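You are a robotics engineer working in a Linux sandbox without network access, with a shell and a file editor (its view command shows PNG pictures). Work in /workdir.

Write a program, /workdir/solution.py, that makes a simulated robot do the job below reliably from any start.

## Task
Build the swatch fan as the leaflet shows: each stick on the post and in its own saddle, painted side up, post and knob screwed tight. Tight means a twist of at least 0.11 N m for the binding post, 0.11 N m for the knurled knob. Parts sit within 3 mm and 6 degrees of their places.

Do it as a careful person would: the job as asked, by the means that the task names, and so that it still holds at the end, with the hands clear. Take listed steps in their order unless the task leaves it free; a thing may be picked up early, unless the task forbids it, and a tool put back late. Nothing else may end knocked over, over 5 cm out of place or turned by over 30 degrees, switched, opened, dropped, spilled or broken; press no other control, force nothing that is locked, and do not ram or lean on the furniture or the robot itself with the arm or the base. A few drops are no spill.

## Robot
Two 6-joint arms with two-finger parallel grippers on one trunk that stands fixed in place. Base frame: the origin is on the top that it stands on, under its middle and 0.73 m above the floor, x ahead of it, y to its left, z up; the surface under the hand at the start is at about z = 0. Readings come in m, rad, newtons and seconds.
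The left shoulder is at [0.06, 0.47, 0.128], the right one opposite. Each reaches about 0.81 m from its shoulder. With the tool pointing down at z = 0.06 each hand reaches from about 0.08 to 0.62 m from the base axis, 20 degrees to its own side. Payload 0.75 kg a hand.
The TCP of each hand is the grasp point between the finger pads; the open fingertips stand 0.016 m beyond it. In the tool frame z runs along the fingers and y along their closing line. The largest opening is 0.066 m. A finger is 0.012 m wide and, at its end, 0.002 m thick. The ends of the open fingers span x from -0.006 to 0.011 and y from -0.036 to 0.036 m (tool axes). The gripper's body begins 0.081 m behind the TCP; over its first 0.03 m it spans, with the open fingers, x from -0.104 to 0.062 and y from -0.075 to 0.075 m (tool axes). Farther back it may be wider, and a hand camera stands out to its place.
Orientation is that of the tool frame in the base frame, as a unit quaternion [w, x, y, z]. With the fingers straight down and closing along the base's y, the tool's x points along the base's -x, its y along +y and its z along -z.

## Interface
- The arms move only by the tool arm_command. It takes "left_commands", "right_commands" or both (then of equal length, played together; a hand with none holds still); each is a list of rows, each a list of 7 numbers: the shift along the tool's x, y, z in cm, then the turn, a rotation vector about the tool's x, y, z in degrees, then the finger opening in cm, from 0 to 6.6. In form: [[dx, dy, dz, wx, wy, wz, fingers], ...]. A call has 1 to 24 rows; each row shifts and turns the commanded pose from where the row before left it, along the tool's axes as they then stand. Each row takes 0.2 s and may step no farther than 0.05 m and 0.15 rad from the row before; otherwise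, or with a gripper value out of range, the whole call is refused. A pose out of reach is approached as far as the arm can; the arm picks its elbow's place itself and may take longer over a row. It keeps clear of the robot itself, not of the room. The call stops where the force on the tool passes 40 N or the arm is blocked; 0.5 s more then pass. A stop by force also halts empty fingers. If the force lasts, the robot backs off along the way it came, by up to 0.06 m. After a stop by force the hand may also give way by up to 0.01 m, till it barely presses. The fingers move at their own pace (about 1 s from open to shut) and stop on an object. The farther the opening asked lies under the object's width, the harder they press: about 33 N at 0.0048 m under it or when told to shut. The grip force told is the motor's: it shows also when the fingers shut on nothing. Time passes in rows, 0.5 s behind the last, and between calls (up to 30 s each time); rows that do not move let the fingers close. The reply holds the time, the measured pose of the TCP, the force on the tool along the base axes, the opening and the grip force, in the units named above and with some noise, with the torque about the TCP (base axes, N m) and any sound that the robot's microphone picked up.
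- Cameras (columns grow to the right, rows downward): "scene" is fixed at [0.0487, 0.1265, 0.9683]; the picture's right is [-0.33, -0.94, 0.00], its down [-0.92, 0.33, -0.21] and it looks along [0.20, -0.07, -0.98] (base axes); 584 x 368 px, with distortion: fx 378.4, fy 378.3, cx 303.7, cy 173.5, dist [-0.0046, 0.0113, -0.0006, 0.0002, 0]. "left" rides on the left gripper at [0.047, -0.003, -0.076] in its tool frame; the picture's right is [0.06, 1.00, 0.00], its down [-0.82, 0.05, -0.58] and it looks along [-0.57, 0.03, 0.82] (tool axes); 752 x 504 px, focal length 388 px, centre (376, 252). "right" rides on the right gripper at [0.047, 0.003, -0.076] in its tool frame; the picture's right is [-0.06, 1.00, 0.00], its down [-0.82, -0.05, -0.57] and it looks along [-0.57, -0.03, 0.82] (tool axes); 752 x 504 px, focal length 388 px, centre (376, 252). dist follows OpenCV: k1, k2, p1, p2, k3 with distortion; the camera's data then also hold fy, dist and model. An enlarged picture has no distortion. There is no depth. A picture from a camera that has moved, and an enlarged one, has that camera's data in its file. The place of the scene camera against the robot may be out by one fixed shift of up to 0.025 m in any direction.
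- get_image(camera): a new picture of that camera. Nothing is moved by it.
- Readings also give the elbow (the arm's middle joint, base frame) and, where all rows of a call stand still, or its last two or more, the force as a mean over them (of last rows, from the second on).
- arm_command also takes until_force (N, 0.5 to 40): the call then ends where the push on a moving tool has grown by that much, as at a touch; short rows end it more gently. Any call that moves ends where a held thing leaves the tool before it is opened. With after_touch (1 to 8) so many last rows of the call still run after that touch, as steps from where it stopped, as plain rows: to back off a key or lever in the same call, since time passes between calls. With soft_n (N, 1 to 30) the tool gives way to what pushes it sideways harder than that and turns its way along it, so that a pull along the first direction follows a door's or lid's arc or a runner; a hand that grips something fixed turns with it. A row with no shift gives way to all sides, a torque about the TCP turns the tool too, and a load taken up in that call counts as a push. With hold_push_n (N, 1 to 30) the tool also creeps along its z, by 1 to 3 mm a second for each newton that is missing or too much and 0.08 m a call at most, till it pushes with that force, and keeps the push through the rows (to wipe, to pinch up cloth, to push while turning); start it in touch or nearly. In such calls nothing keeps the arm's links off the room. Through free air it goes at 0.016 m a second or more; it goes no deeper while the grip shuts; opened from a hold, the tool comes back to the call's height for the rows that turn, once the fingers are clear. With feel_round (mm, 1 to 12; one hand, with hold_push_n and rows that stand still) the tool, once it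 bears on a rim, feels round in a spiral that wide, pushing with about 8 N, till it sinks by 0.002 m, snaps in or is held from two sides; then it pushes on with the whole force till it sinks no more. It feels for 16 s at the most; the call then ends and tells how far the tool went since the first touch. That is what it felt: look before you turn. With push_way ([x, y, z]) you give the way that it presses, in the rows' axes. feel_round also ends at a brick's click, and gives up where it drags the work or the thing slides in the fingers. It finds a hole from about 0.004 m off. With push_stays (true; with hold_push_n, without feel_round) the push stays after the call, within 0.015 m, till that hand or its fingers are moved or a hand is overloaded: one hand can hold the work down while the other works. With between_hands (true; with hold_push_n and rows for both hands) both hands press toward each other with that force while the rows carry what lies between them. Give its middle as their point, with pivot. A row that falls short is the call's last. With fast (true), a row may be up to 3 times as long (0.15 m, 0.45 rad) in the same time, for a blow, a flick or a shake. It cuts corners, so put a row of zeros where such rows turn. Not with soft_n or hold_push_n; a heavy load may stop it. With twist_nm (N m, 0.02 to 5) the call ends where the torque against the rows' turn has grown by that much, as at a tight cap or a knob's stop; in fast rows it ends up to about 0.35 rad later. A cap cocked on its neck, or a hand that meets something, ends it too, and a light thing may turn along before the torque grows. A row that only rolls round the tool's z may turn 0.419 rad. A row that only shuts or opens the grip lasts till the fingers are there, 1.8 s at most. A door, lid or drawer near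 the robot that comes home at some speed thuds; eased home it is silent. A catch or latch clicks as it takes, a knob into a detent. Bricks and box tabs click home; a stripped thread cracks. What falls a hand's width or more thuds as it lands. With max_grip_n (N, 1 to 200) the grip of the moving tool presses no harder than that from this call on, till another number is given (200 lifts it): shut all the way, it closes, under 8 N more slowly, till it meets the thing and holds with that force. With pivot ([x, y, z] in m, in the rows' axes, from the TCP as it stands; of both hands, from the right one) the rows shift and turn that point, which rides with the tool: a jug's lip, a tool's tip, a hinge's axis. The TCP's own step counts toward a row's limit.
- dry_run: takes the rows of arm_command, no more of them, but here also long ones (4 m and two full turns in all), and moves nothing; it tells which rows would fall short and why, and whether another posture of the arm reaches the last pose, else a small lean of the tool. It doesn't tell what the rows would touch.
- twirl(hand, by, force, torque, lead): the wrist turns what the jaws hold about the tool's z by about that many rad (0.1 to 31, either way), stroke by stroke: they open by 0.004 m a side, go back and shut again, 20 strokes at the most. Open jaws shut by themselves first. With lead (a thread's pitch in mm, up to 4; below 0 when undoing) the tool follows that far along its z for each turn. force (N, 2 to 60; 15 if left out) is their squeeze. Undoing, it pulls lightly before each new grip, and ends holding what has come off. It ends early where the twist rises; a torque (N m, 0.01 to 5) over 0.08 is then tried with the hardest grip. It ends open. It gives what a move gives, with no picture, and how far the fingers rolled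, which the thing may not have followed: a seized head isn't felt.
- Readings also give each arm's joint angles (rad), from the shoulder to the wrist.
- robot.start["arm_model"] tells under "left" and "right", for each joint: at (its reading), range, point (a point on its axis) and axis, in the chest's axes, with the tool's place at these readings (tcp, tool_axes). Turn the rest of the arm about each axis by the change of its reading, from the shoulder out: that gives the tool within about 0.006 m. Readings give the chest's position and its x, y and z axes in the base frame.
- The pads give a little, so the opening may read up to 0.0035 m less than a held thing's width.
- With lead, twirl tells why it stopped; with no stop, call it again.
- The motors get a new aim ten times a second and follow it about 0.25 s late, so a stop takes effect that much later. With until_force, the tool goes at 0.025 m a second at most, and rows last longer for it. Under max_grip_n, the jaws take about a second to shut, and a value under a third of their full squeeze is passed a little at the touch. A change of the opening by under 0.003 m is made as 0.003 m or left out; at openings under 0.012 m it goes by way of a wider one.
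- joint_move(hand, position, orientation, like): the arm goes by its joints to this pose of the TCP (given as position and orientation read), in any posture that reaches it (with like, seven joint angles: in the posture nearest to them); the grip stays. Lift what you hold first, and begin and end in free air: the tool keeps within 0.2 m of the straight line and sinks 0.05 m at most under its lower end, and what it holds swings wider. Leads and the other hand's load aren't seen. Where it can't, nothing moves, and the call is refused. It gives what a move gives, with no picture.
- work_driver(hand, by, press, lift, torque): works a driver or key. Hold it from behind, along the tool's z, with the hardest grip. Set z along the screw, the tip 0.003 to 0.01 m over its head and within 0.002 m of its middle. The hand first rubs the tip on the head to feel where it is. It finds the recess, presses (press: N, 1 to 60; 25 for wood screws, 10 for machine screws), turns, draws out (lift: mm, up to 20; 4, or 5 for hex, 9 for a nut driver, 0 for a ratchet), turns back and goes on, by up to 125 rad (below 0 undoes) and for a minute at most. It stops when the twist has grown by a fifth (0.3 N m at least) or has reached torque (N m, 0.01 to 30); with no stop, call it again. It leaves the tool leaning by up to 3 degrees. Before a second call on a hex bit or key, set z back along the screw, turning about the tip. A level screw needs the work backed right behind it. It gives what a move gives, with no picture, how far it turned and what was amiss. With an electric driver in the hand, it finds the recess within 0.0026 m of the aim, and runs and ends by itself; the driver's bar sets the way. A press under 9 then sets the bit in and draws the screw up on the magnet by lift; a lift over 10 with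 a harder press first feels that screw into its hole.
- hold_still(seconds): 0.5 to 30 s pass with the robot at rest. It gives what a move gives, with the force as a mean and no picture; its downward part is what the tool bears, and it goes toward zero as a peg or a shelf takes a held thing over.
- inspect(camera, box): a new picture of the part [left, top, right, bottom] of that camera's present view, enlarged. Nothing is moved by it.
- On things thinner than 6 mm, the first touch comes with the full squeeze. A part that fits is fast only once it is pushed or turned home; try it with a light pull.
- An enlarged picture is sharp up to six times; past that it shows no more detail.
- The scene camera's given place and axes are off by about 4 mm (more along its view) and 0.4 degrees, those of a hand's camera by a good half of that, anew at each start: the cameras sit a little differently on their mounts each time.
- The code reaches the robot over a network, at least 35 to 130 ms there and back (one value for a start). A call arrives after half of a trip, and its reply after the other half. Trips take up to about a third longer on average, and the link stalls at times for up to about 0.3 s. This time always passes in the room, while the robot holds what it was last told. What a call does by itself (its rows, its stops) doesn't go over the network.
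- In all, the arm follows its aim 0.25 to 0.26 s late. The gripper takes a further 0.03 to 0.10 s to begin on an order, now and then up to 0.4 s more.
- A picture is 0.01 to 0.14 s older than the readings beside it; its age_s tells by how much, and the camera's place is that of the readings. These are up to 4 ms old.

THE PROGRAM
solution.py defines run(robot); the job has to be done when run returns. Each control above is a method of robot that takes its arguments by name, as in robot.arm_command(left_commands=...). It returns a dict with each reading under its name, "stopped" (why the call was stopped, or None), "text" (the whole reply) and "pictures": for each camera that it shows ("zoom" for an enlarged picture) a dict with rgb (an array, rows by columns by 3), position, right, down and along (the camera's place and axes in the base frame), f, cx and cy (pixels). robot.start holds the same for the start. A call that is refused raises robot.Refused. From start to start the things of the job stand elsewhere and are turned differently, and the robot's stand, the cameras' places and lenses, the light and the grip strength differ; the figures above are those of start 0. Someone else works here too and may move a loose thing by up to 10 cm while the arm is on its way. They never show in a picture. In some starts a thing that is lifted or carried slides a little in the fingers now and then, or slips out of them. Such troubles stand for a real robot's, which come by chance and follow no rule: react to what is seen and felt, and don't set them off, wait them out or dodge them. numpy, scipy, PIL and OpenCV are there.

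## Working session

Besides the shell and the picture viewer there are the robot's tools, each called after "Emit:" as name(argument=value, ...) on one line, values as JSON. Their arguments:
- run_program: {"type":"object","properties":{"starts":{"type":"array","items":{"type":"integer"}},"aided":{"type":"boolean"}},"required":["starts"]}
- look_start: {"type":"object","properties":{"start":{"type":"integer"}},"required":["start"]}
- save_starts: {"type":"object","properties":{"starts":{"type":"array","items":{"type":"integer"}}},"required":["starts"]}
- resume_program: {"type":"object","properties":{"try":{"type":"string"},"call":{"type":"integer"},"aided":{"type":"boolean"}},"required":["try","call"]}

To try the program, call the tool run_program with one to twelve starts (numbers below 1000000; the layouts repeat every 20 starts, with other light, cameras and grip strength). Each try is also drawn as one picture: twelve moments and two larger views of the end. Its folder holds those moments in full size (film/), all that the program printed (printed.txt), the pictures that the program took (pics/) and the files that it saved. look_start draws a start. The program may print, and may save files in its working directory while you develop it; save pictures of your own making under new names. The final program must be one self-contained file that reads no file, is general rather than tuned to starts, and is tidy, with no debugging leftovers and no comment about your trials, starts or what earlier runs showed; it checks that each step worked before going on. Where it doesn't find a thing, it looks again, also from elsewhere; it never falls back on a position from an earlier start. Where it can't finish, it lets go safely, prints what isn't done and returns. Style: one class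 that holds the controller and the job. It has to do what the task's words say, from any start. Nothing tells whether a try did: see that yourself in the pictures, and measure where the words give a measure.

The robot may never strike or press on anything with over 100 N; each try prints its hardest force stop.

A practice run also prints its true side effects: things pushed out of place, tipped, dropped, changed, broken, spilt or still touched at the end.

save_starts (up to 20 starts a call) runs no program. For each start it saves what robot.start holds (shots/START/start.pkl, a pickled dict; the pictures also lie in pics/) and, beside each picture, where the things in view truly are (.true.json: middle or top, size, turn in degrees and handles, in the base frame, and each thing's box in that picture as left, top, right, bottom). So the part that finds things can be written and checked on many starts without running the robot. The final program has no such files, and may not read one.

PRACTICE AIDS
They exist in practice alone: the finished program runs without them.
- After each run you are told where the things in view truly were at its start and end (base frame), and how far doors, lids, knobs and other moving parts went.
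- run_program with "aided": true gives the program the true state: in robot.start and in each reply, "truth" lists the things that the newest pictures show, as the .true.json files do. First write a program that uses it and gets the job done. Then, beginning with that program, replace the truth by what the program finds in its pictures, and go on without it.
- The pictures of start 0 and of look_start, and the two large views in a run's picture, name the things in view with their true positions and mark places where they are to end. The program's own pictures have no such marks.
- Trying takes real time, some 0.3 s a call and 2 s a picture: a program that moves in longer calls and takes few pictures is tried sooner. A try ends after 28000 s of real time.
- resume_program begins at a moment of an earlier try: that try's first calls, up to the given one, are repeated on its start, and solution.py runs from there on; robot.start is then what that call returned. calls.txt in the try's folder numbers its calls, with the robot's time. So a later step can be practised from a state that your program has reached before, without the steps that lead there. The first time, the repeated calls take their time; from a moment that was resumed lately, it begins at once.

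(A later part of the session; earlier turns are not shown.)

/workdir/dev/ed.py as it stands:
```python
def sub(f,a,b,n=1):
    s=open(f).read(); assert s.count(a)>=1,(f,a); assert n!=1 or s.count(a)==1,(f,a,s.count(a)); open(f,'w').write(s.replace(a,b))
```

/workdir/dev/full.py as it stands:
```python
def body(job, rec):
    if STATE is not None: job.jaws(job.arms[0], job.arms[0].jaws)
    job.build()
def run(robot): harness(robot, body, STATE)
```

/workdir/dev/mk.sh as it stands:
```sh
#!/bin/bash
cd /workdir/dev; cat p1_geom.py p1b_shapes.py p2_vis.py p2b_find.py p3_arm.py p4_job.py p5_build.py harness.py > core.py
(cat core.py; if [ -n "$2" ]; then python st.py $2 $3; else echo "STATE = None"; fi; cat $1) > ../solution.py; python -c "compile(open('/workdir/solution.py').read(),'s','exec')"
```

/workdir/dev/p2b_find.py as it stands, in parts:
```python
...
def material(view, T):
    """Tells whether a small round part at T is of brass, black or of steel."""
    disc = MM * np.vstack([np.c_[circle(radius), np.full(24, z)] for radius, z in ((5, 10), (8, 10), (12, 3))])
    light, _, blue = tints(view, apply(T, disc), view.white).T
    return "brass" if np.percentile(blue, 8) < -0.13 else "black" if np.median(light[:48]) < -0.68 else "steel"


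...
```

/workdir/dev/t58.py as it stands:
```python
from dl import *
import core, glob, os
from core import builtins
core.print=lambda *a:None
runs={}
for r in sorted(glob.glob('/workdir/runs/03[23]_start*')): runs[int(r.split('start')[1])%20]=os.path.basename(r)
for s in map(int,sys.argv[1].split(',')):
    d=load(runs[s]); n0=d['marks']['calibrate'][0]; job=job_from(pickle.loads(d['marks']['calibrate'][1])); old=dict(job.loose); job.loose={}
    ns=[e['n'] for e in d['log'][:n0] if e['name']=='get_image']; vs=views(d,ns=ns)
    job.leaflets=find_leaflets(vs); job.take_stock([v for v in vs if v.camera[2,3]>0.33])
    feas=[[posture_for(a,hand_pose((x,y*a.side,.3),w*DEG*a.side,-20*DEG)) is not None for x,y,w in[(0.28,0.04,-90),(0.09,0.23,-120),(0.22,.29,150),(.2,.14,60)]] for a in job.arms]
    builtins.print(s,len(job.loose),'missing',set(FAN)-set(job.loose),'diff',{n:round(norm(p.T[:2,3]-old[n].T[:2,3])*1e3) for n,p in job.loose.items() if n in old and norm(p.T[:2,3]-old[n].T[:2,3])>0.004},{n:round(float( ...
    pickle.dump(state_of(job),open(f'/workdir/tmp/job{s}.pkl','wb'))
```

```bash
cd /workdir/dev; python - <<'E'
from ed import sub
sub('p2b_find.py','np.percentile(blue, 8) < -0.13 else "black" if np.median(light[:48]) < -0.68','np.percentile(blue, 8) < -0.12 else "black" if np.median(light[:48]) < -0.65')
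E
./mk.sh full.py; timeout 550 python t58.py 0,1,2,3,4,5,6,7,8,9
```

```text
0 15 missing set() diff {} {'post': 0.58, 'collar': 0.66, 'knob': 0.64} 300 535 [0 1 1 1 0 1 1 1]
1 15 missing set() diff {} {'post': 0.53, 'collar': 0.64, 'knob': 0.64} 270 370 [0 1 1 1 0 1 1 1]
2 15 missing set() diff {} {'post': 0.58, 'collar': 0.65, 'knob': 0.66} 310 371 [0 1 1 1 0 1 1 1]
3 15 missing set() diff {} {'post': 0.5, 'collar': 0.62, 'knob': 0.6} 300 619 [0 1 1 1 0 1 1 1]
4 15 missing set() diff {} {'post': 0.48, 'collar': 0.61, 'knob': 0.58} 370 468 [0 1 1 1 0 1 1 1]
5 15 missing set() diff {} {'post': 0.49, 'collar': 0.64, 'knob': 0.6} 300 466 [0 1 1 1 0 1 1 1]
6 15 missing set() diff {} {'post': 0.5, 'collar': 0.63, 'knob': 0.61} 310 543 [0 1 1 1 0 1 1 1]
7 15 missing set() diff {} {'post': 0.49, 'collar': 0.6, 'knob': 0.63} 310 559 [0 1 1 1 0 1 1 1]
8 15 missing set() diff {'grey': 6} {'post': 0.53, 'collar': 0.6, 'knob': 0.62} 390 379 [0 1 1 1 0 1 1 1]
9 15 missing set() diff {} {'post': 0.53, 'collar': 0.64, 'knob': 0.62} 310 498 [0 1 1 1 0 1 1 1]
```

Emit:
run_program(starts=[402,403,404,409,413,414,415,400,406,411,416,419], aided=true)

```text
start 402: the program ran to its end; ended at 1562 s after 999 calls; force stops 0; side effects: none; picture: runs/042_start402/film.png
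truly, at the start (base frame, m): swatch stick middle [0.194, -0.277, 0.018], turned -90.0 degrees; swatch stick middle [0.198, 0.176, 0.018], turned 67.0 degrees; swatch stick middle [0.299, -0.278, 0.018], turned -90.0 degrees; swatch stick middle [0.1, 0.214, 0.018], turned 67.0 degrees; swatch stick middle [0.122, -0.276, 0.018], turned -92.0 degrees; swatch stick middle [0.229, 0.163, 0.018], turned 68.0 degrees; swatch stick middle [0.227, -0.277, 0.018], turned -92.0 degrees; swatch stick middle [0.132, 0.202, 0.018], turned 68.0 degrees; swatch stick middle [0.158, -0.276, 0.018], turned -91.0 degrees; swatch stick middle [0.261, 0.15, 0.018], turned 69.0 degrees; swatch stick middle [0.163, 0.189, 0.018], turned 69.0 degrees; swatch stick middle [0.263, -0.278, 0.018], turned -91.0 degrees; spacer collar middle [0.119, -0.02, 0.005], turned -75.0 degrees; binding post middle [0.281, -0.153, 0.009], turned 124.0 degrees; knurled knob middle [0.33, 0.02, 0.007], turned 18.0 degrees; leaflet middle [0.525, 0.042, 0.133], turned -99.0 degrees
truly, at the end (base frame, m): swatch stick middle [0.212, 0.028, 0.027], turned 74.0 degrees; swatch stick middle [0.225, 0.022, 0.03], turned 60.0 degrees; swatch stick middle [0.236, 0.013, 0.033], turned 46.0 degrees; swatch stick middle [0.246, 0.001, 0.036], turned 32.0 degrees; swatch stick middle [0.121, -0.227, 0.019], turned -92.0 degrees; swatch stick middle [0.229, 0.163, 0.018], turned 68.0 degrees; swatch stick middle [0.227, -0.277, 0.018], turned -92.0 degrees; swatch stick middle [0.132, 0.202, 0.018], turned 68.0 degrees; swatch stick middle [0.158, -0.276, 0.018], turned -91.0 degrees; swatch stick middle [0.352, 0.092, 0.003], turned -40.0 degrees; swatch stick middle [0.163, 0.189, 0.018], turned 69.0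 degrees; swatch stick middle [0.263, -0.277, 0.018], turned -91.0 degrees; spacer collar middle [0.119, -0.02, 0.005], turned -75.0 degrees; binding post middle [0.195, -0.03, 0.046], turned -87.0 degrees; knurled knob middle [0.342, -0.12, 0.007], turned 39.0 degrees; header sign middle [0.355, -0.445, 0.064], turned -90.0 degrees
built 5 ['red', 'orange', 'yellow', 'green', 'teal', 'blue', 'purple', 'pink', 'brown', 'grey', 'white', 'black'] ['[145] a part has slipped out of the fingers', '[382] a part has slipped out of the fingers', '[451] a part has slipped out of the fingers', '[689] a part has slipped out of the fingers', '[749] the teal is not where it was', '[810] the teal is not where it was', '[871] the teal is not where it was', '[930] the teal is not where it was', '[991] the teal is not where it was'] calls 999 cpu 242 MB 384

start 403: the program ran to its end; ended at 1297 s after 990 calls; force stops 0; side effects: none; picture: runs/042_start403/film.png
truly, at the start (base frame, m): swatch stick middle [0.229, -0.113, 0.018], turned -93.0 degrees; swatch stick middle [0.268, 0.334, 0.018], turned 86.0 degrees; swatch stick middle [0.334, -0.12, 0.018], turned -93.0 degrees; swatch stick middle [0.164, 0.339, 0.018], turned 86.0 degrees; swatch stick middle [0.157, -0.109, 0.018], turned -95.0 degrees; swatch stick middle [0.302, 0.332, 0.018], turned 87.0 degrees; swatch stick middle [0.262, -0.115, 0.018], turned -95.0 degrees; swatch stick middle [0.198, 0.337, 0.018], turned 87.0 degrees; swatch stick middle [0.193, -0.111, 0.018], turned -94.0 degrees; swatch stick middle [0.336, 0.33, 0.018], turned 88.0 degrees; swatch stick middle [0.231, 0.335, 0.018], turned 88.0 degrees; swatch stick middle [0.298, -0.118, 0.018], turned -94.0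 degrees; spacer collar middle [0.379, 0.101, 0.005], turned 142.0 degrees; binding post middle [0.507, 0.369, 0.008], turned 72.0 degrees; knurled knob middle [0.112, 0.196, 0.007], turned -7.0 degrees; fan stand middle [0.275, 0.115, 0.032], turned -90.0 degrees
truly, at the end (base frame, m): swatch stick middle [0.253, 0.173, 0.027], turned 76.0 degrees; swatch stick middle [0.267, 0.168, 0.03], turned 62.0 degrees; swatch stick middle [0.279, 0.161, 0.033], turned 48.0 degrees; swatch stick middle [0.288, 0.149, 0.036], turned 34.0 degrees; swatch stick middle [0.295, 0.136, 0.039], turned 20.0 degrees; swatch stick middle [0.298, 0.122, 0.042], turned 6.0 degrees; swatch stick middle [0.299, 0.108, 0.045], turned -8.0 degrees; swatch stick middle [0.295, 0.093, 0.048], turned -21.0 degrees; swatch stick middle [0.287, 0.081, 0.051], turned -36.0 degrees; swatch stick middle [0.278, 0.07, 0.055], turned -50.0 degrees; swatch stick middle [0.265, 0.062, 0.058], turned -64.0 degrees; swatch stick middle [0.252, 0.058, 0.061], turned -78.0 degrees; binding post middle [0.239, 0.116, 0.046], turned 58.0 degrees; knurled knob middle [0.239, 0.116, 0.078], turned 26.0 degrees; open polish bottle middle [0.335, -0.335, 0.033], turned -82.0 degrees; open polish bottle middle [0.269, -0.3, 0.033], turned -78.0 degrees
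built 15 [] ['[228] the collar is not where it was'] calls 990 cpu 136 MB 316

start 404: the program ran to its end; ended at 1351 s after 939 calls; force stops 0; side effects: none; picture: runs/042_start404/film.png
truly, at the start (base frame, m): swatch stick middle [0.126, -0.192, 0.018], turned -102.0 degrees; swatch stick middle [0.206, 0.25, 0.018], turned 75.0 degrees; swatch stick middle [0.228, -0.216, 0.018], turned -102.0 degrees; swatch stick middle [0.104, 0.274, 0.018], turned 75.0 degrees; swatch stick middle [0.056, -0.176, 0.018], turned -104.0 degrees; swatch stick middle [0.239, 0.242, 0.018], turned 76.0 degrees; swatch stick middle [0.158, -0.2, 0.018], turned -104.0 degrees; swatch stick middle [0.137, 0.266, 0.018], turned 76.0 degrees; swatch stick middle [0.091, -0.184, 0.018], turned -103.0 degrees; swatch stick middle [0.272, 0.234, 0.018], turned 77.0 degrees; swatch stick middle [0.17, 0.258, 0.018], turned 77.0 degrees; swatch stick middle [0.193, -0.208, 0.018], turned -103.0 degrees; spacer collar middle [0.333, -0.222, 0.005], turned -15.0 degrees; binding post middle [0.442, 0.293, 0.008], turned 150.0 degrees; knurled knob middle [0.357, -0.046, 0.007], turned 59.0 degrees; leaflet middle [0.497, 0.004, 0.133], turned -92.0 degrees
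truly, at the end (base frame, m): swatch stick middle [0.203, 0.071, 0.027], turned 79.0 degrees; swatch stick middle [0.217, 0.066, 0.03], turned 64.0 degrees; swatch stick middle [0.23, 0.059, 0.033], turned 50.0 degrees; swatch stick middle [0.239, 0.049, 0.036], turned 36.0 degrees; swatch stick middle [0.246, 0.036, 0.039], turned 23.0 degrees; swatch stick middle [0.25, 0.021, 0.042], turned 9.0 degrees; swatch stick middle [0.251, 0.007, 0.045], turned -6.0 degrees; swatch stick middle [0.248, -0.007, 0.048], turned -20.0 degrees; swatch stick middle [0.241, -0.02, 0.051], turned -33.0 degrees; swatch stick middle [0.231, -0.032, 0.055], turned -47.0 degrees; swatch stick middle [0.219, -0.04, 0.058], turned -62.0 degrees; swatch stick middle [0.206, -0.045, 0.061], turned -75.0 degrees; spacer collar middle [0.191, 0.013, 0.064], turned -15.0 degrees; binding post middle [0.191, 0.013, 0.046], turned -2.0 degrees; knurled knob middle [0.191, 0.013, 0.078], turned -50.0 degrees; header sign middle [0.355, -0.395, 0.064], turned -90.0 degrees
built 15 [] ['[487] a part has slipped out of the fingers'] calls 939 cpu 117 MB 367

start 409: the program ran to its end; ended at 1351 s after 965 calls; force stops 0; side effects: none; picture: runs/042_start409/film.png
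truly, at the start (base frame, m): swatch stick middle [0.224, -0.194, 0.018], turned -70.0 degrees; swatch stick middle [0.229, 0.244, 0.018], turned 89.0 degrees; swatch stick middle [0.323, -0.159, 0.018], turned -70.0 degrees; swatch stick middle [0.124, 0.244, 0.018], turned 89.0 degrees; swatch stick middle [0.156, -0.217, 0.018], turned -72.0 degrees; swatch stick middle [0.263, 0.244, 0.018], turned 90.0 degrees; swatch stick middle [0.255, -0.183, 0.018], turned -72.0 degrees; swatch stick middle [0.158, 0.244, 0.018], turned 90.0 degrees; swatch stick middle [0.19, -0.206, 0.018], turned -71.0 degrees; swatch stick middle [0.297, 0.244, 0.018], turned 91.0 degrees; swatch stick middle [0.192, 0.244, 0.018], turned 91.0 degrees; swatch stick middle [0.289, -0.171, 0.018], turned -71.0 degrees; spacer collar middle [0.385, -0.049, 0.005], turned 153.0 degrees; binding post middle [0.342, 0.148, 0.008], turned 37.0 degrees; knurled knob middle [0.016, -0.102, 0.007], turned -158.0 degrees; leaflet middle [0.54, -0.1, 0.133], turned -91.0 degrees
truly, at the end (base frame, m): swatch stick middle [0.2, 0.07, 0.027], turned 80.0 degrees; swatch stick middle [0.213, 0.066, 0.03], turned 66.0 degrees; swatch stick middle [0.226, 0.058, 0.033], turned 52.0 degrees; swatch stick middle [0.237, 0.047, 0.036], turned 38.0 degrees; swatch stick middle [0.244, 0.035, 0.039], turned 24.0 degrees; swatch stick middle [0.248, 0.021, 0.042], turned 11.0 degrees; swatch stick middle [0.249, 0.007, 0.045], turned -4.0 degrees; swatch stick middle [0.246, -0.008, 0.048], turned -18.0 degrees; swatch stick middle [0.241, -0.021, 0.051], turned -32.0 degrees; swatch stick middle [0.231, -0.032, 0.055], turned -45.0 degrees; swatch stick middle [0.22, -0.041, 0.058], turned -59.0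 degrees; swatch stick middle [0.207, -0.048, 0.061], turned -73.0 degrees; spacer collar middle [0.19, 0.011, 0.064], turned -144.0 degrees; binding post middle [0.189, 0.01, 0.046], turned -71.0 degrees; knurled knob middle [0.189, 0.01, 0.078], turned -38.0 degrees; header sign middle [0.355, -0.395, 0.064], turned -90.0 degrees
built 15 [] [] calls 965 cpu 110 MB 309

start 413: the program ran to its end; ended at 1217 s after 942 calls; force stops 0; side effects: none; picture: runs/042_start413/film.png
truly, at the start (base frame, m): swatch stick middle [0.29, -0.25, 0.018], turned -91.0 degrees; swatch stick middle [0.329, 0.182, 0.018], turned 89.0 degrees; swatch stick middle [0.395, -0.253, 0.018], turned -91.0 degrees; swatch stick middle [0.224, 0.182, 0.018], turned 89.0 degrees; swatch stick middle [0.218, -0.247, 0.018], turned -93.0 degrees; swatch stick middle [0.363, 0.182, 0.018], turned 90.0 degrees; swatch stick middle [0.323, -0.251, 0.018], turned -93.0 degrees; swatch stick middle [0.258, 0.182, 0.018], turned 90.0 degrees; swatch stick middle [0.254, -0.248, 0.018], turned -92.0 degrees; swatch stick middle [0.396, 0.182, 0.018], turned 91.0 degrees; swatch stick middle [0.291, 0.182, 0.018], turned 91.0 degrees; swatch stick middle [0.359, -0.252, 0.018], turned -92.0 degrees; spacer collar middle [0.513, -0.239, 0.005], turned 70.0 degrees; binding post middle [0.144, 0.107, 0.008], turned 71.0 degrees; knurled knob middle [0.125, -0.087, 0.007], turned 50.0 degrees; leaflet middle [0.54, 0.026, 0.133], turned -87.0 degrees
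truly, at the end (base frame, m): swatch stick middle [0.261, 0.03, 0.027], turned 71.0 degrees; swatch stick middle [0.275, 0.023, 0.03], turned 57.0 degrees; swatch stick middle [0.286, 0.015, 0.033], turned 44.0 degrees; swatch stick middle [0.295, 0.002, 0.036], turned 30.0 degrees; swatch stick middle [0.3, -0.011, 0.039], turned 16.0 degrees; swatch stick middle [0.302, -0.026, 0.042], turned 2.0 degrees; swatch stick middle [0.301, -0.04, 0.045], turned -13.0 degrees; swatch stick middle [0.296, -0.054, 0.048], turned -27.0 degrees; swatch stick middle [0.288, -0.066, 0.051], turned -41.0 degrees; swatch stick middle [0.277, -0.077, 0.055], turned -55.0 degrees; swatch stick middle [0.264, -0.083, 0.058], turned -69.0 degrees; swatch stick middle [0.251, -0.086, 0.061], turned -82.0 degrees; spacer collar middle [0.242, -0.027, 0.064], turned 2.0 degrees; binding post middle [0.242, -0.027, 0.046], turned 58.0 degrees; knurled knob middle [0.242, -0.027, 0.078], turned 89.0 degrees; open polish bottle middle [0.269, -0.45, 0.033], turned -78.0 degrees
built 15 [] [] calls 942 cpu 101 MB 309

start 414: the program ran to its end; ended at 1253 s after 908 calls; force stops 0; side effects: none; picture: runs/042_start414/film.png
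truly, at the start (base frame, m): swatch stick middle [0.305, -0.128, 0.018], turned -101.0 degrees; swatch stick middle [0.342, 0.288, 0.018], turned 78.0 degrees; swatch stick middle [0.408, -0.149, 0.018], turned -101.0 degrees; swatch stick middle [0.239, 0.308, 0.018], turned 78.0 degrees; swatch stick middle [0.235, -0.113, 0.018], turned -103.0 degrees; swatch stick middle [0.375, 0.282, 0.018], turned 79.0 degrees; swatch stick middle [0.338, -0.134, 0.018], turned -103.0 degrees; swatch stick middle [0.272, 0.302, 0.018], turned 79.0 degrees; swatch stick middle [0.27, -0.121, 0.018], turned -102.0 degrees; swatch stick middle [0.408, 0.275, 0.018], turned 80.0 degrees; swatch stick middle [0.305, 0.295, 0.018], turned 80.0 degrees; swatch stick middle [0.373, -0.142, 0.018], turned -102.0 degrees; spacer collar middle [0.366, 0.089, 0.005], turned -158.0 degrees; binding post middle [0.148, 0.197, 0.009], turned 76.0 degrees; knurled knob middle [0.448, 0.163, 0.007], turned 161.0 degrees; stick rest middle [0.322, -0.129, 0.008], turned -102.0 degrees
truly, at the end (base frame, m): swatch stick middle [0.261, 0.129, 0.027], turned 72.0 degrees; swatch stick middle [0.274, 0.122, 0.03], turned 58.0 degrees; swatch stick middle [0.285, 0.113, 0.033], turned 44.0 degrees; swatch stick middle [0.294, 0.101, 0.036], turned 30.0 degrees; swatch stick middle [0.3, 0.087, 0.039], turned 16.0 degrees; swatch stick middle [0.301, 0.073, 0.042], turned 2.0 degrees; swatch stick middle [0.3, 0.059, 0.045], turned -12.0 degrees; swatch stick middle [0.296, 0.045, 0.048], turned -26.0 degrees; swatch stick middle [0.288, 0.033, 0.051], turned -40.0 degrees; swatch stick middle [0.276, 0.023, 0.055], turned -54.0 degrees; swatch stick middle [0.264, 0.016, 0.058], turned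 -68.0 degrees; swatch stick middle [0.251, 0.012, 0.061], turned -82.0 degrees; spacer collar middle [0.242, 0.071, 0.064], turned 118.0 degrees; binding post middle [0.242, 0.071, 0.046], turned 126.0 degrees; knurled knob middle [0.242, 0.071, 0.078], turned 124.0 degrees; open polish bottle middle [0.269, -0.35, 0.033], turned -78.0 degrees
built 15 [] ['[130] the post is not where it was'] calls 908 cpu 119 MB 311

start 415: the program ran to its end; ended at 1316 s after 965 calls; force stops 0; side effects: none; picture: runs/042_start415/film.png
truly, at the start (base frame, m): swatch stick middle [0.2, -0.224, 0.018], turned -75.0 degrees; swatch stick middle [0.15, 0.26, 0.018], turned 109.0 degrees; swatch stick middle [0.302, -0.198, 0.018], turned -75.0 degrees; swatch stick middle [0.051, 0.225, 0.018], turned 109.0 degrees; swatch stick middle [0.131, -0.242, 0.018], turned -77.0 degrees; swatch stick middle [0.182, 0.272, 0.018], turned 110.0 degrees; swatch stick middle [0.232, -0.216, 0.018], turned -77.0 degrees; swatch stick middle [0.083, 0.236, 0.018], turned 110.0 degrees; swatch stick middle [0.166, -0.233, 0.018], turned -76.0 degrees; swatch stick middle [0.214, 0.283, 0.018], turned 111.0 degrees; swatch stick middle [0.115, 0.248, 0.018], turned 111.0 degrees; swatch stick middle [0.267, -0.207, 0.018], turned -76.0 degrees; spacer collar middle [0.37, 0.01, 0.005], turned -99.0 degrees; binding post middle [0.105, -0.016, 0.008], turned 63.0 degrees; knurled knob middle [0.333, -0.038, 0.007], turned 34.0 degrees; stick rest middle [0.216, -0.218, 0.008], turned -76.0 degrees
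truly, at the end (base frame, m): swatch stick middle [0.21, 0.077, 0.027], turned 73.0 degrees; swatch stick middle [0.224, 0.071, 0.03], turned 60.0 degrees; swatch stick middle [0.235, 0.062, 0.033], turned 45.0 degrees; swatch stick middle [0.244, 0.051, 0.036], turned 32.0 degrees; swatch stick middle [0.25, 0.038, 0.039], turned 18.0 degrees; swatch stick middle [0.253, 0.023, 0.042], turned 4.0 degrees; swatch stick middle [0.252, 0.009, 0.045], turned -10.0 degrees; swatch stick middle [0.247, -0.005, 0.048], turned -25.0 degrees; swatch stick middle [0.24, -0.017, 0.051], turned -38.0 degrees; swatch stick middle [0.23, -0.028, 0.055], turned -52.0 degrees; swatch stick middle [0.217, -0.036, 0.058], turned -66.0 degrees; swatch stick middle [0.203, -0.04, 0.061], turned -81.0 degrees; spacer collar middle [0.193, 0.019, 0.064], turned -39.0 degrees; binding post middle [0.193, 0.02, 0.046], turned -175.0 degrees; knurled knob middle [0.193, 0.02, 0.078], turned 138.0 degrees; header sign middle [0.355, -0.395, 0.064], turned -90.0 degrees
built 15 [] [] calls 965 cpu 136 MB 312

start 400: the program ran to its end; ended at 1320 s after 921 calls; force stops 0; side effects: none; picture: runs/042_start400/film.png
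truly, at the start (base frame, m): swatch stick middle [0.25, -0.166, 0.018], turned -74.0 degrees; swatch stick middle [0.35, 0.322, 0.018], turned 83.0 degrees; swatch stick middle [0.352, -0.139, 0.018], turned -74.0 degrees; swatch stick middle [0.245, 0.333, 0.018], turned 83.0 degrees; swatch stick middle [0.181, -0.184, 0.018], turned -76.0 degrees; swatch stick middle [0.384, 0.319, 0.018], turned 84.0 degrees; swatch stick middle [0.282, -0.157, 0.018], turned -76.0 degrees; swatch stick middle [0.279, 0.329, 0.018], turned 84.0 degrees; swatch stick middle [0.216, -0.175, 0.018], turned -75.0 degrees; swatch stick middle [0.417, 0.316, 0.018], turned 85.0 degrees; swatch stick middle [0.313, 0.326, 0.018], turned 85.0 degrees; swatch stick middle [0.317, -0.148, 0.018], turned -75.0 degrees; spacer collar middle [0.435, 0.037, 0.005], turned -106.0 degrees; binding post middle [0.14, 0.286, 0.009], turned 63.0 degrees; knurled knob middle [0.415, 0.192, 0.007], turned 21.0 degrees; stick rest middle [0.331, 0.322, 0.008], turned -96.0 degrees
truly, at the end (base frame, m): swatch stick middle [0.256, 0.132, 0.027], turned 70.0 degrees; swatch stick middle [0.269, 0.125, 0.03], turned 55.0 degrees; swatch stick middle [0.28, 0.115, 0.033], turned 41.0 degrees; swatch stick middle [0.288, 0.103, 0.036], turned 27.0 degrees; swatch stick middle [0.293, 0.089, 0.039], turned 13.0 degrees; swatch stick middle [0.294, 0.075, 0.042], turned -1.0 degrees; swatch stick middle [0.293, 0.061, 0.045], turned -15.0 degrees; swatch stick middle [0.287, 0.047, 0.048], turned -30.0 degrees; swatch stick middle [0.278, 0.035, 0.051], turned -43.0 degrees; swatch stick middle [0.267, 0.026, 0.055], turned -57.0 degrees; swatch stick middle [0.254, 0.02, 0.058], turned -71.0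 degrees; swatch stick middle [0.24, 0.017, 0.061], turned -85.0 degrees; spacer collar middle [0.234, 0.076, 0.064], turned 109.0 degrees; binding post middle [0.235, 0.076, 0.046], turned -17.0 degrees; knurled knob middle [0.235, 0.076, 0.078], turned -7.0 degrees; open polish bottle middle [0.269, -0.35, 0.033], turned -78.0 degrees
built 15 [] ['[192] a part has slipped out of the fingers'] calls 921 cpu 117 MB 320

start 406: the program ran to its end; ended at 1349 s after 835 calls; force stops 0; side effects: none; picture: runs/042_start406/film.png
truly, at the start (base frame, m): swatch stick middle [0.201, -0.225, 0.018], turned -80.0 degrees; swatch stick middle [0.211, 0.254, 0.018], turned 90.0 degrees; swatch stick middle [0.305, -0.207, 0.018], turned -80.0 degrees; swatch stick middle [0.106, 0.253, 0.018], turned 90.0 degrees; swatch stick middle [0.13, -0.237, 0.018], turned -82.0 degrees; swatch stick middle [0.245, 0.255, 0.018], turned 91.0 degrees; swatch stick middle [0.234, -0.219, 0.018], turned -82.0 degrees; swatch stick middle [0.14, 0.253, 0.018], turned 91.0 degrees; swatch stick middle [0.166, -0.231, 0.018], turned -81.0 degrees; swatch stick middle [0.279, 0.255, 0.018], turned 92.0 degrees; swatch stick middle [0.174, 0.254, 0.018], turned 92.0 degrees; swatch stick middle [0.269, -0.213, 0.018], turned -81.0 degrees; spacer collar middle [0.334, -0.004, 0.005], turned 18.0 degrees; binding post middle [0.354, 0.344, 0.009], turned -67.0 degrees; knurled knob middle [0.126, -0.11, 0.007], turned -10.0 degrees; leaflet middle [0.533, -0.076, 0.133], turned -85.0 degrees
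truly, at the end (base frame, m): swatch stick middle [0.213, 0.075, 0.027], turned 75.0 degrees; swatch stick middle [0.226, 0.071, 0.03], turned 61.0 degrees; swatch stick middle [0.238, 0.062, 0.033], turned 47.0 degrees; swatch stick middle [0.248, 0.05, 0.036], turned 33.0 degrees; swatch stick middle [0.125, -0.07, 0.002], turned -34.0 degrees; swatch stick middle [0.245, 0.255, 0.018], turned 91.0 degrees; swatch stick middle [0.234, -0.219, 0.018], turned -82.0 degrees; swatch stick middle [0.14, 0.253, 0.018], turned 91.0 degrees; swatch stick middle [0.166, -0.231, 0.018], turned -81.0 degrees; swatch stick middle [0.279, 0.255, 0.018], turned 92.0 degrees; swatch stick middle [0.174, 0.254, 0.018], turned 92.0 degrees; swatch stick middle [0.269, -0.213, 0.018], turned -81.0 degrees; spacer collar middle [0.352, 0.089, 0.005], turned -19.0 degrees; binding post middle [0.197, 0.018, 0.046], turned 55.0 degrees; knurled knob middle [0.126, -0.11, 0.007], turned -10.0 degrees; header sign middle [0.355, -0.395, 0.064], turned -90.0 degrees
built 5 ['red', 'orange', 'yellow', 'green', 'teal', 'blue', 'purple', 'pink', 'brown', 'grey', 'white', 'black'] ['[213] a part has slipped out of the fingers', '[491] a part has slipped out of the fingers', '[559] index -1 is out of bounds for axis 0 with size 0', '[625] index -1 is out of bounds for axis 0 with size 0', '[691] index -1 is out of bounds for axis 0 with size 0', '[759] index -1 is out of bounds for axis 0 with size 0', '[827] index -1 is out of bounds for axis 0 with size 0'] calls 835 cpu 221 MB 368

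start 411: the program ran to its end; ended at 1270 s after 898 calls; force stops 0; side effects: none; picture: runs/042_start411/film.png
truly, at the start (base frame, m): swatch stick middle [0.252, -0.169, 0.018], turned -88.0 degrees; swatch stick middle [0.208, 0.269, 0.018], turned 86.0 degrees; swatch stick middle [0.357, -0.167, 0.018], turned -88.0 degrees; swatch stick middle [0.103, 0.275, 0.018], turned 86.0 degrees; swatch stick middle [0.18, -0.171, 0.018], turned -90.0 degrees; swatch stick middle [0.242, 0.267, 0.018], turned 87.0 degrees; swatch stick middle [0.285, -0.168, 0.018], turned -90.0 degrees; swatch stick middle [0.137, 0.273, 0.018], turned 87.0 degrees; swatch stick middle [0.216, -0.17, 0.018], turned -89.0 degrees; swatch stick middle [0.276, 0.265, 0.018], turned 88.0 degrees; swatch stick middle [0.171, 0.271, 0.018], turned 88.0 degrees; swatch stick middle [0.321, -0.168, 0.018], turned -89.0 degrees; spacer collar middle [0.116, 0.036, 0.005], turned -62.0 degrees; binding post middle [0.416, 0.177, 0.008], turned 139.0 degrees; knurled knob middle [0.329, 0.089, 0.007], turned -1.0 degrees; leaflet middle [0.535, 0.055, 0.133], turned -98.0 degrees
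truly, at the end (base frame, m): swatch stick middle [0.21, 0.078, 0.027], turned 73.0 degrees; swatch stick middle [0.223, 0.071, 0.03], turned 59.0 degrees; swatch stick middle [0.234, 0.063, 0.033], turned 45.0 degrees; swatch stick middle [0.244, 0.05, 0.036], turned 31.0 degrees; swatch stick middle [0.249, 0.038, 0.039], turned 16.0 degrees; swatch stick middle [0.252, 0.022, 0.042], turned 3.0 degrees; swatch stick middle [0.25, 0.009, 0.045], turned -11.0 degrees; swatch stick middle [0.246, -0.006, 0.048], turned -25.0 degrees; swatch stick middle [0.238, -0.017, 0.051], turned -39.0 degrees; swatch stick middle [0.228, -0.027, 0.055], turned -54.0 degrees; swatch stick middle [0.215, -0.035, 0.058], turned -67.0 degrees; swatch stick middle [0.2, -0.038, 0.061], turned -82.0 degrees; spacer collar middle [0.192, 0.02, 0.064], turned 35.0 degrees; binding post middle [0.192, 0.02, 0.046], turned 13.0 degrees; knurled knob middle [0.192, 0.02, 0.078], turned -128.0 degrees; header sign middle [0.355, -0.395, 0.064], turned -90.0 degrees
built 15 [] [] calls 898 cpu 103 MB 310

start 416: the program ran to its end; ended at 1234 s after 864 calls; force stops 0; side effects: none; picture: runs/042_start416/film.png
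truly, at the start (base frame, m): swatch stick middle [0.179, -0.152, 0.018], turned -67.0 degrees; swatch stick middle [0.302, 0.322, 0.018], turned 79.0 degrees; swatch stick middle [0.276, -0.112, 0.018], turned -67.0 degrees; swatch stick middle [0.199, 0.34, 0.018], turned 79.0 degrees; swatch stick middle [0.112, -0.178, 0.018], turned -69.0 degrees; swatch stick middle [0.336, 0.316, 0.018], turned 80.0 degrees; swatch stick middle [0.209, -0.139, 0.018], turned -69.0 degrees; swatch stick middle [0.232, 0.334, 0.018], turned 80.0 degrees; swatch stick middle [0.145, -0.165, 0.018], turned -68.0 degrees; swatch stick middle [0.369, 0.31, 0.018], turned 81.0 degrees; swatch stick middle [0.266, 0.328, 0.018], turned 81.0 degrees; swatch stick middle [0.243, -0.126, 0.018], turned -68.0 degrees; spacer collar middle [0.158, 0.149, 0.005], turned 158.0 degrees; binding post middle [0.415, 0.081, 0.008], turned 14.0 degrees; knurled knob middle [0.403, 0.171, 0.007], turned 125.0 degrees; header sign middle [0.405, -0.345, 0.064], turned -90.0 degrees
truly, at the end (base frame, m): swatch stick middle [0.26, 0.13, 0.027], turned 70.0 degrees; swatch stick middle [0.273, 0.124, 0.03], turned 57.0 degrees; swatch stick middle [0.284, 0.115, 0.033], turned 43.0 degrees; swatch stick middle [0.293, 0.102, 0.036], turned 28.0 degrees; swatch stick middle [0.298, 0.089, 0.039], turned 15.0 degrees; swatch stick middle [0.3, 0.074, 0.042], turned 1.0 degrees; swatch stick middle [0.298, 0.06, 0.045], turned -13.0 degrees; swatch stick middle [0.293, 0.046, 0.048], turned -27.0 degrees; swatch stick middle [0.285, 0.034, 0.051], turned -41.0 degrees; swatch stick middle [0.274, 0.024, 0.055], turned -56.0 degrees; swatch stick middle [0.261, 0.018, 0.058], turned -69.0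 degrees; swatch stick middle [0.247, 0.015, 0.061], turned -83.0 degrees; spacer collar middle [0.24, 0.074, 0.064], turned 171.0 degrees; binding post middle [0.24, 0.073, 0.046], turned -146.0 degrees; knurled knob middle [0.24, 0.073, 0.078], turned 168.0 degrees; open polish bottle middle [0.269, -0.35, 0.033], turned -78.0 degrees
built 15 [] [] calls 864 cpu 125 MB 311

start 419: the program ran to its end; ended at 1294 s after 938 calls; force stops 0; side effects: none; picture: runs/042_start419/film.png
truly, at the start (base frame, m): swatch stick middle [0.3, -0.083, 0.018], turned -82.0 degrees; swatch stick middle [0.299, 0.331, 0.018], turned 110.0 degrees; swatch stick middle [0.404, -0.07, 0.018], turned -82.0 degrees; swatch stick middle [0.201, 0.294, 0.018], turned 110.0 degrees; swatch stick middle [0.229, -0.092, 0.018], turned -84.0 degrees; swatch stick middle [0.331, 0.343, 0.018], turned 111.0 degrees; swatch stick middle [0.333, -0.079, 0.018], turned -84.0 degrees; swatch stick middle [0.233, 0.306, 0.018], turned 111.0 degrees; swatch stick middle [0.265, -0.087, 0.018], turned -83.0 degrees; swatch stick middle [0.363, 0.355, 0.018], turned 112.0 degrees; swatch stick middle [0.264, 0.318, 0.018], turned 112.0 degrees; swatch stick middle [0.369, -0.074, 0.018], turned -83.0 degrees; spacer collar middle [0.351, 0.046, 0.005], turned 42.0 degrees; binding post middle [0.089, 0.315, 0.008], turned 129.0 degrees; knurled knob middle [0.332, 0.136, 0.007], turned -50.0 degrees; stick rest middle [0.316, -0.079, 0.008], turned -83.0 degrees
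truly, at the end (base frame, m): swatch stick middle [0.211, 0.177, 0.027], turned 73.0 degrees; swatch stick middle [0.224, 0.172, 0.03], turned 59.0 degrees; swatch stick middle [0.236, 0.162, 0.033], turned 45.0 degrees; swatch stick middle [0.244, 0.151, 0.036], turned 31.0 degrees; swatch stick middle [0.25, 0.138, 0.039], turned 17.0 degrees; swatch stick middle [0.253, 0.123, 0.042], turned 3.0 degrees; swatch stick middle [0.252, 0.109, 0.045], turned -11.0 degrees; swatch stick middle [0.247, 0.094, 0.048], turned -25.0 degrees; swatch stick middle [0.24, 0.083, 0.051], turned -39.0 degrees; swatch stick middle [0.229, 0.073, 0.055], turned -53.0 degrees; swatch stick middle [0.216, 0.066, 0.058], turned -66.0 degrees; swatch stick middle [0.202, 0.062, 0.061], turned -82.0 degrees; binding post middle [0.193, 0.12, 0.046], turned 120.0 degrees; knurled knob middle [0.193, 0.12, 0.078], turned -98.0 degrees; header sign middle [0.355, -0.295, 0.064], turned -90.0 degrees; open polish bottle middle [0.285, -0.335, 0.033], turned -82.0 degrees
built 15 [] [] calls 938 cpu 116 MB 309
```

```bash
cd /workdir/dev; cat o.sh sf.py tr.py; ./o.sh 042_start406 480 630 220 | cut -c1-400 | head -70
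```

```text
#!/bin/bash
# o.sh run from to : condensed log
awk -v a=$2 -v b=$3 '{n=$1; gsub(/[\[\]]/,"",n); if (n+0>=a && n+0<=b) print}' /workdir/runs/$1/out.txt | grep -v -e colour | sed 's/np.float64//g; s/stopped in row/row/; s/the force on the tool changed by as much as[ a-z]*/force/; s/   */ /g' | cut -c1-${4:-200}
# sf.py run cols scale ns|- [box]: pictures with their fits drawn
from dl import *
d=load(sys.argv[1]); ns=sys.argv[4].split(',') if len(sys.argv)>4 and sys.argv[4]!='-' else None
box=eval(sys.argv[5]) if len(sys.argv)>5 else (0,0,752,504); ims=[]
for v in views(d,ns=ns and [e['n'] for e in d['log'] if str(e['n']) in ns or e['tag'] in ns]):
    if ns is None or str(v.n) in ns or v.e['tag'] in ns:
        items=[((STAND+[s for n in k for s in placed(*FAN[n])]) if isinstance(k,list) else WHEELS[k[5:]] if k.startswith('wheel') else LYING_POST if k=='lying' else FAN[k][0],T) for k,T in v.e.get('fits',[])]
        sc=max(1,int(float(sys.argv[3]))); im=draw(v,items,sc,0.8)[box[1]*sc:box[3]*sc,box[0]*sc:box[2]*sc].copy(); cv2.putText(im,f"{v.n} {v.e['tag']}",(4,22),0,.7,(255,0,0),2); ims.append(im)
mont(ims,int(sys.argv[2]),min(1,float(sys.argv[3])))
# tr.py run a b name [near x y r]: changes of the truth
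from dl import *
d=load(sys.argv[1]); a,b=int(sys.argv[2]),int(sys.argv[3]); seen=set()
for e in [dict(n=0,reply=d['start'])]+d['log'][:b]:
    for t in e['reply'].get('truth',[]) or []:
        if sys.argv[4] in t['name']:
            k=(t['name'],*np.round(np.array(t['centre'])*1e3).astype(int).tolist(),t['yaw'],t['tilt'])
            if k not in seen and e['n']>=a: builtins.print(e['n'],k[1:],end='; ')
            seen.add(k)
print()
[481] locate teal 0.73 247 [-1.54 0.53 -0.58 0. -0. -0.02] [0.39 0.17 0.88] z 15.9
[483] locate teal 0.74 300 [-0.11 0.06 0.11 0. -0. -0.03] [0.39 0.16 0.73] z 16.0
[487] gripped teal 0.0148 [-0.17 -0.08 -0.16 0. -0.14 -0.02]
[490] SOUND ['heard: thud', 'row 11 (right hand): the held thing left the tool; the commanded pose is now the measured one']
[490] stop: row 11 (right hand): the held thing left the tool; the commanded [1.2, 4.7, 0.9] [-0.08, 0.0, -0.03] []
[491] Setback: a part has slipped out of the fingers
[542] stock {'brown': [159.0, -172.0, 15.0, -80, 0.69], 'black': [263.0, -153.0, 15.0, -80, 0.69], 'purple': [228.0, -160.0, 15.0, -81, 0.69], 'blue': [247.0, 196.0, 15.0, 91, 0.67], 'white': [178.0, 194.0, 15.0, 92, 0.6
[542] plan teal ('right', (38.3), 'lean', 0, 'place', array([ 77., -36., 0.]), 57, 'from', 57)
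[546] locate teal 0.7 265 [ 1.17 -2.15 2.25 -0. -0. 0.11] [0.32 0.26 0.66] z 2.3
[546] face 0.028 1.488
[546] plan teal ('right', (38.4), 'lean', 0, 'place', array([ 77., -38., 2.]), 57, 'from', 57)
[551] locate teal 0.7 264 [ 0.08 0.33 -0.06 -0. -0. 0.04] [0.32 0.27 0.68] z 2.2
[551] face 0.015 1.248
[551] turn left 5 [13.82 15.86 17.5 18.31 -inf 0.12 1.85 2.93]
[551] plan teal ('left', (33.2), 'lean', 0, 'place', array([460., 232., 0.]), -160, 'from', -33)
[557] locate teal 0.72 165 [ 0.83 1.96 -1.55 -0. 0. -0.36] [1.53 0.24 1.82] z 0.7
[559] Setback: index -1 is out of bounds for axis 0 with size 0
[559] Traceback (most recent call last):
[608] stock {'brown': [159.0, -172.0, 15.0, -80, 0.69], 'purple': [228.0, -159.0, 15.0, -81, 0.69], 'black': [263.0, -153.0, 15.0, -80, 0.69], 'white': [178.0, 194.0, 15.0, 92, 0.67], 'blue': [246.0, 195.0, 15.0, 91, 0.6
[608] plan teal ('right', (38.3), 'lean', 0, 'place', array([ 78., -37., 0.]), 147, 'from', 147)
[612] locate teal 0.73 171 [ 0.72 -0.18 0.35 -0. 0. -0.04] [0.44 0.22 0.71] z 0.5
[612] face 0.018 1.808
[612] plan teal ('right', (39.4), 'lean', 0, 'place', array([ 78., -37., 1.]), 56, 'from', 56)
[617] locate teal 0.68 263 [-0.25 -1.12 1.53 -0. -0. 0.23] [0.32 0.27 0.67] z 2.1
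[617] face 0.018 1.253
[617] turn left 6 [11.69 14.27 18.12 18.17 -inf 0.15 1.9 8.89]
[617] plan teal ('left', (32.9), 'lean', 0, 'place', array([349., 152., 0.]), 80, 'from', -33)
[623] locate teal 0.72 163 [ 0.82 1.87 -1.47 -0. 0. -0.24] [1.5 0.25 1.8 ] z 0.6
[625] Setback: index -1 is out of bounds for axis 0 with size 0
[625] Traceback (most recent call last):
```

```bash
cd /workdir/dev; grep -n "Traceback" -A22 /workdir/runs/042_start406/out.txt | head -40;  ./o.sh 042_start402 660 815 260
```

```text
206:[559] Traceback (most recent call last):
207-  File "solution.py", line 1705, in persist
208-    step(*details)
209-    ~~~~^^^^^^^^^^
210-  File "solution.py", line 1656, in fit
211-    self.turn_over(name)
212-    ~~~~~~~~~~~~~~^^^^^^
213-  File "solution.py", line 1424, in turn_over
214-    self.relay(self.plan_relay(name, good, True))
215-    ~~~~~~~~~~^^^^^^^^^^^^^^^^^^^^^^^^^^^^^^^^^^^
216-  File "solution.py", line 1383, in relay
217-    self.take(plan)
218-    ~~~~~~~~~^^^^^^
219-  File "solution.py", line 1330, in take
220-    arm, T, self.last_taken = plan.arm, self.approach(plan), plan.name
221-                                        ~~~~~~~~~~~~~^^^^^^
222-  File "solution.py", line 1326, in approach
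223-    return self.locate(plan, T, 3 * MM)
224-           ~~~~~~~~~~~^^^^^^^^^^^^^^^^^
225-  File "solution.py", line 1308, in locate
226-    view = plan.view = self.look(plan.arm)
227-                       ~~~~~~~~~^^^^^^^^^^
228-  File "solution.py", line 1000, in look
--
272:[625] Traceback (most recent call last):
273-  File "solution.py", line 1705, in persist
274-    step(*details)
275-    ~~~~^^^^^^^^^^
276-  File "solution.py", line 1656, in fit
277-    self.turn_over(name)
278-    ~~~~~~~~~~~~~~^^^^^^
279-  File "solution.py", line 1424, in turn_over
280-    self.relay(self.plan_relay(name, good, True))
281-    ~~~~~~~~~~^^^^^^^^^^^^^^^^^^^^^^^^^^^^^^^^^^^
282-  File "solution.py", line 1383, in relay
283-    self.take(plan)
284-    ~~~~~~~~~^^^^^^
285-  File "solution.py", line 1330, in take
286-    arm, T, self.last_taken = plan.arm, self.approach(plan), plan.name
287-                                        ~~~~~~~~~~~~~^^^^^^
[662] fan 0.65 986 [ 0.03 0.1 0.01 0. -0. -0.02]
[662] sight green 0.63 slid [ 0.05 0.04 -0.02 0.02 0.01 -0.02] rel [ 0.07 -0.03 -6.56 0.03 -0.06 0.01]
[664] fan 0.65 989 [-0.15 0.25 0.25 -0. -0.03 -0.07]
[664] sight green 0.61 slid [ 0.02 -0. -0.15 0.04 -0.1 -0. ] rel [ 0.11 0.16 -13.35 0.12 -0.2 0.03]
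[666] fan 0.63 872 [-0.25 0.01 -0.16 -0.04 -0.04 0.01]
[666] sight green 0.66 slid [-0.01 0.03 0.02 -0.04 0. -0.02] rel [ -0.14 -0.65 -43.52 0.11 -0.09 0.01]
[670] fan 0.62 2021 [-0.06 -0.2 0.19 -0.01 0.02 0.11]
[670] place green 0.71 [-0.03 -0.58 -0.07 0.15 -0.08 -0.01]
[670] plan teal ('right', (38.2), 'lean', 0, 'place', array([ 118., -215., 15.]), 88, 'from', 88)
[676] locate teal 0.69 177 [-0.12 -0.87 0.77 0. 0. 0. ] [0.48 0.23 0.75] z 16.1
[676] face 1.639 0.875
[676] plan teal ('right', (30.3), 'lean', 0, 'place', array([189., -31., 45.]), -163, 'from', 88)
[681] locate teal 0.69 106 [ 0.4 -0.33 -0.4 0. 0. -0.06] [0.64 0.17 1.98] z 15.7
[683] locate teal 0.61 129 [-0.03 -0.34 0.42 -0. -0. -0.12] [0.68 0.18 1.68] z 16.2
[686] gripped teal 0.0149 [ 0.54 -0.16 -0.12 0. -0.12 0.32]
[688] SOUND ['heard: thud', 'row 2 (right hand): the held thing left the tool; the commanded pose is now the measured one']
[688] stop: row 2 (right hand): the held thing left the tool; the commanded [0.2, 1.6, 1.4] [-0.13, -0.05, -0.02] []
[689] Setback: a part has slipped out of the fingers
[740] stock {'blue': [204.0, 107.0, 15.0, 68, 0.69], 'black': [259.0, -218.0, 15.0, -91, 0.69], 'brown': [153.0, -215.0, 15.0, -91, 0.68], 'purple': [224.0, -217.0, 15.0, -92, 0.68], 'white': [139.0, 134.0, 15.0, 69, 0.67], 'grey': [304.0, 130.0, -0.0, -40, 0.
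[740] plan teal ('right', (38.8), 'lean', 0, 'place', array([ 118., -165., 14.]), 87, 'from', 87)
[744] locate teal 0.59 183 [ 2.94 -1.01 10.9 0.42 9.07 0.16] [0.5 0.36 1.34] z 25.4
[744] face 1.66 0.65
[744] plan teal ('right', (34.9), 'lean', 0, 'place', array([189., -31., 45.]), -163, 'from', 87)
[749] locate teal 0.36 95 [-0.85 -0.14 0.51 0. 0. -0.03] [0.72 0.25 2.67] z 26.0
[749] Setback: the teal is not where it was
[801] stock {'blue': [204.0, 108.0, 15.0, 68, 0.69], 'brown': [153.0, -216.0, 15.0, -91, 0.68], 'black': [257.0, -216.0, 15.0, -91, 0.68], 'white': [139.0, 134.0, 15.0, 69, 0.68], 'purple': [222.0, -216.0, 15.0, -92, 0.67], 'grey': [304.0, 130.0, -0.0, -40, 0.
[801] plan teal ('right', (39.0), 'lean', 0, 'place', array([ 118., -164., 15.]), 88, 'from', 88)
[805] locate teal 0.65 181 [ 2.49 -0.25 12.45 0.26 10.12 -0.09] [0.57 0.33 1.12] z 27.0
[805] face 1.625 0.546
[805] plan teal ('right', (34.1), 'lean', 0, 'place', array([189., -31., 45.]), -163, 'from', 87)
[810] locate teal 0.31 88 [ 1.08 -0.27 -0.56 0. 0. -0.31] [0.69 0.29 2.74] z 26.3
[810] Setback: the teal is not where it was
```

```bash
cd /workdir/dev; sed -n 228,245p /workdir/runs/042_start406/out.txt; python sf.py 042_start406 2 1 557,558,559; cp /workdir/tmp/m.png /workdir/tmp/m1.png; python sf.py 042_start402 2 1 744,749,805,810; python tr.py 042_start402 680 760 stick
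```

```text
  File "solution.py", line 1000, in look
    return self.view_of(*self.shot(arm))
           ~~~~~~~~~~~~^^^^^^^^^^^^^^^^^
  File "solution.py", line 1006, in view_of
    return make_view(picture, camera, [*fingers, apply(at(yaw=np.arctan2(camera[1, 3], camera[0, 3])), TRUNK_OUTLINE)])
  File "solution.py", line 281, in make_view
    view.white = np.percentile(view.smooth[view.free][::50], 75, axis=0)
                 ~~~~~~~~~~~~~^^^^^^^^^^^^^^^^^^^^^^^^^^^^^^^^^^^^^^^^^^
    return _quantile_unchecked(
        a, q, axis, out, overwrite_input, method, keepdims, weights)
    return _ureduce(a,
                    func=_quantile_ureduce_func,
    ...<5 lines>...
                    overwrite_input=overwrite_input,
                    method=method)
687 (121, -276, 43, -92.0, 0); 688 (121, -227, 19, -92.0, 9); Traceback (most recent call last):
  File "/workdir/dev/sf.py", line 5, in <module>
    for v in views(d,ns=ns and [e['n'] for e in d['log'] if str(e['n']) in ns or e['tag'] in ns]):
             ~~~~~^^^^^^^^^^^^^^^^^^^^^^^^^^^^^^^^^^^^^^^^^^^^^^^^^^^^^^^^^^^^^^^^^^^^^^^^^^^^^^^
  File "/workdir/dev/dl.py", line 19, in views
    v=SwatchFan.view_of(arms[h],p,st['q'],st['opening']); v.e=e; v.arm=arms[h]; v.hand=true_pose(arms[h],st['q']); v.n=e['n']; out.append(v)
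  File "/workdir/dev/core.py", line 1006, in view_of
    return make_view(picture, camera, [*fingers, apply(at(yaw=np.arctan2(camera[1, 3], camera[0, 3])), TRUNK_OUTLINE)])
  File "/workdir/dev/core.py", line 281, in make_view
    view.white = np.percentile(view.smooth[view.free][::50], 75, axis=0)
                 ~~~~~~~~~~~~~^^^^^^^^^^^^^^^^^^^^^^^^^^^^^^^^^^^^^^^^^^
    return _quantile_unchecked(
        a, q, axis, out, overwrite_input, method, keepdims, weights)
    return _ureduce(a,
                    func=_quantile_ureduce_func,
    ...<5 lines>...
                    overwrite_input=overwrite_input,
                    method=method)
    r = func(a, **kwargs)
    result = _quantile(arr,
                       quantiles=q,
    ...<2 lines>...
                       out=out,
                       weights=wgt)
    slices_having_nans = np.isnan(arr[-1, ...])
                                  ~~~^^^^^^^^^
IndexError: index -1 is out of bounds for axis 0 with size 0
```

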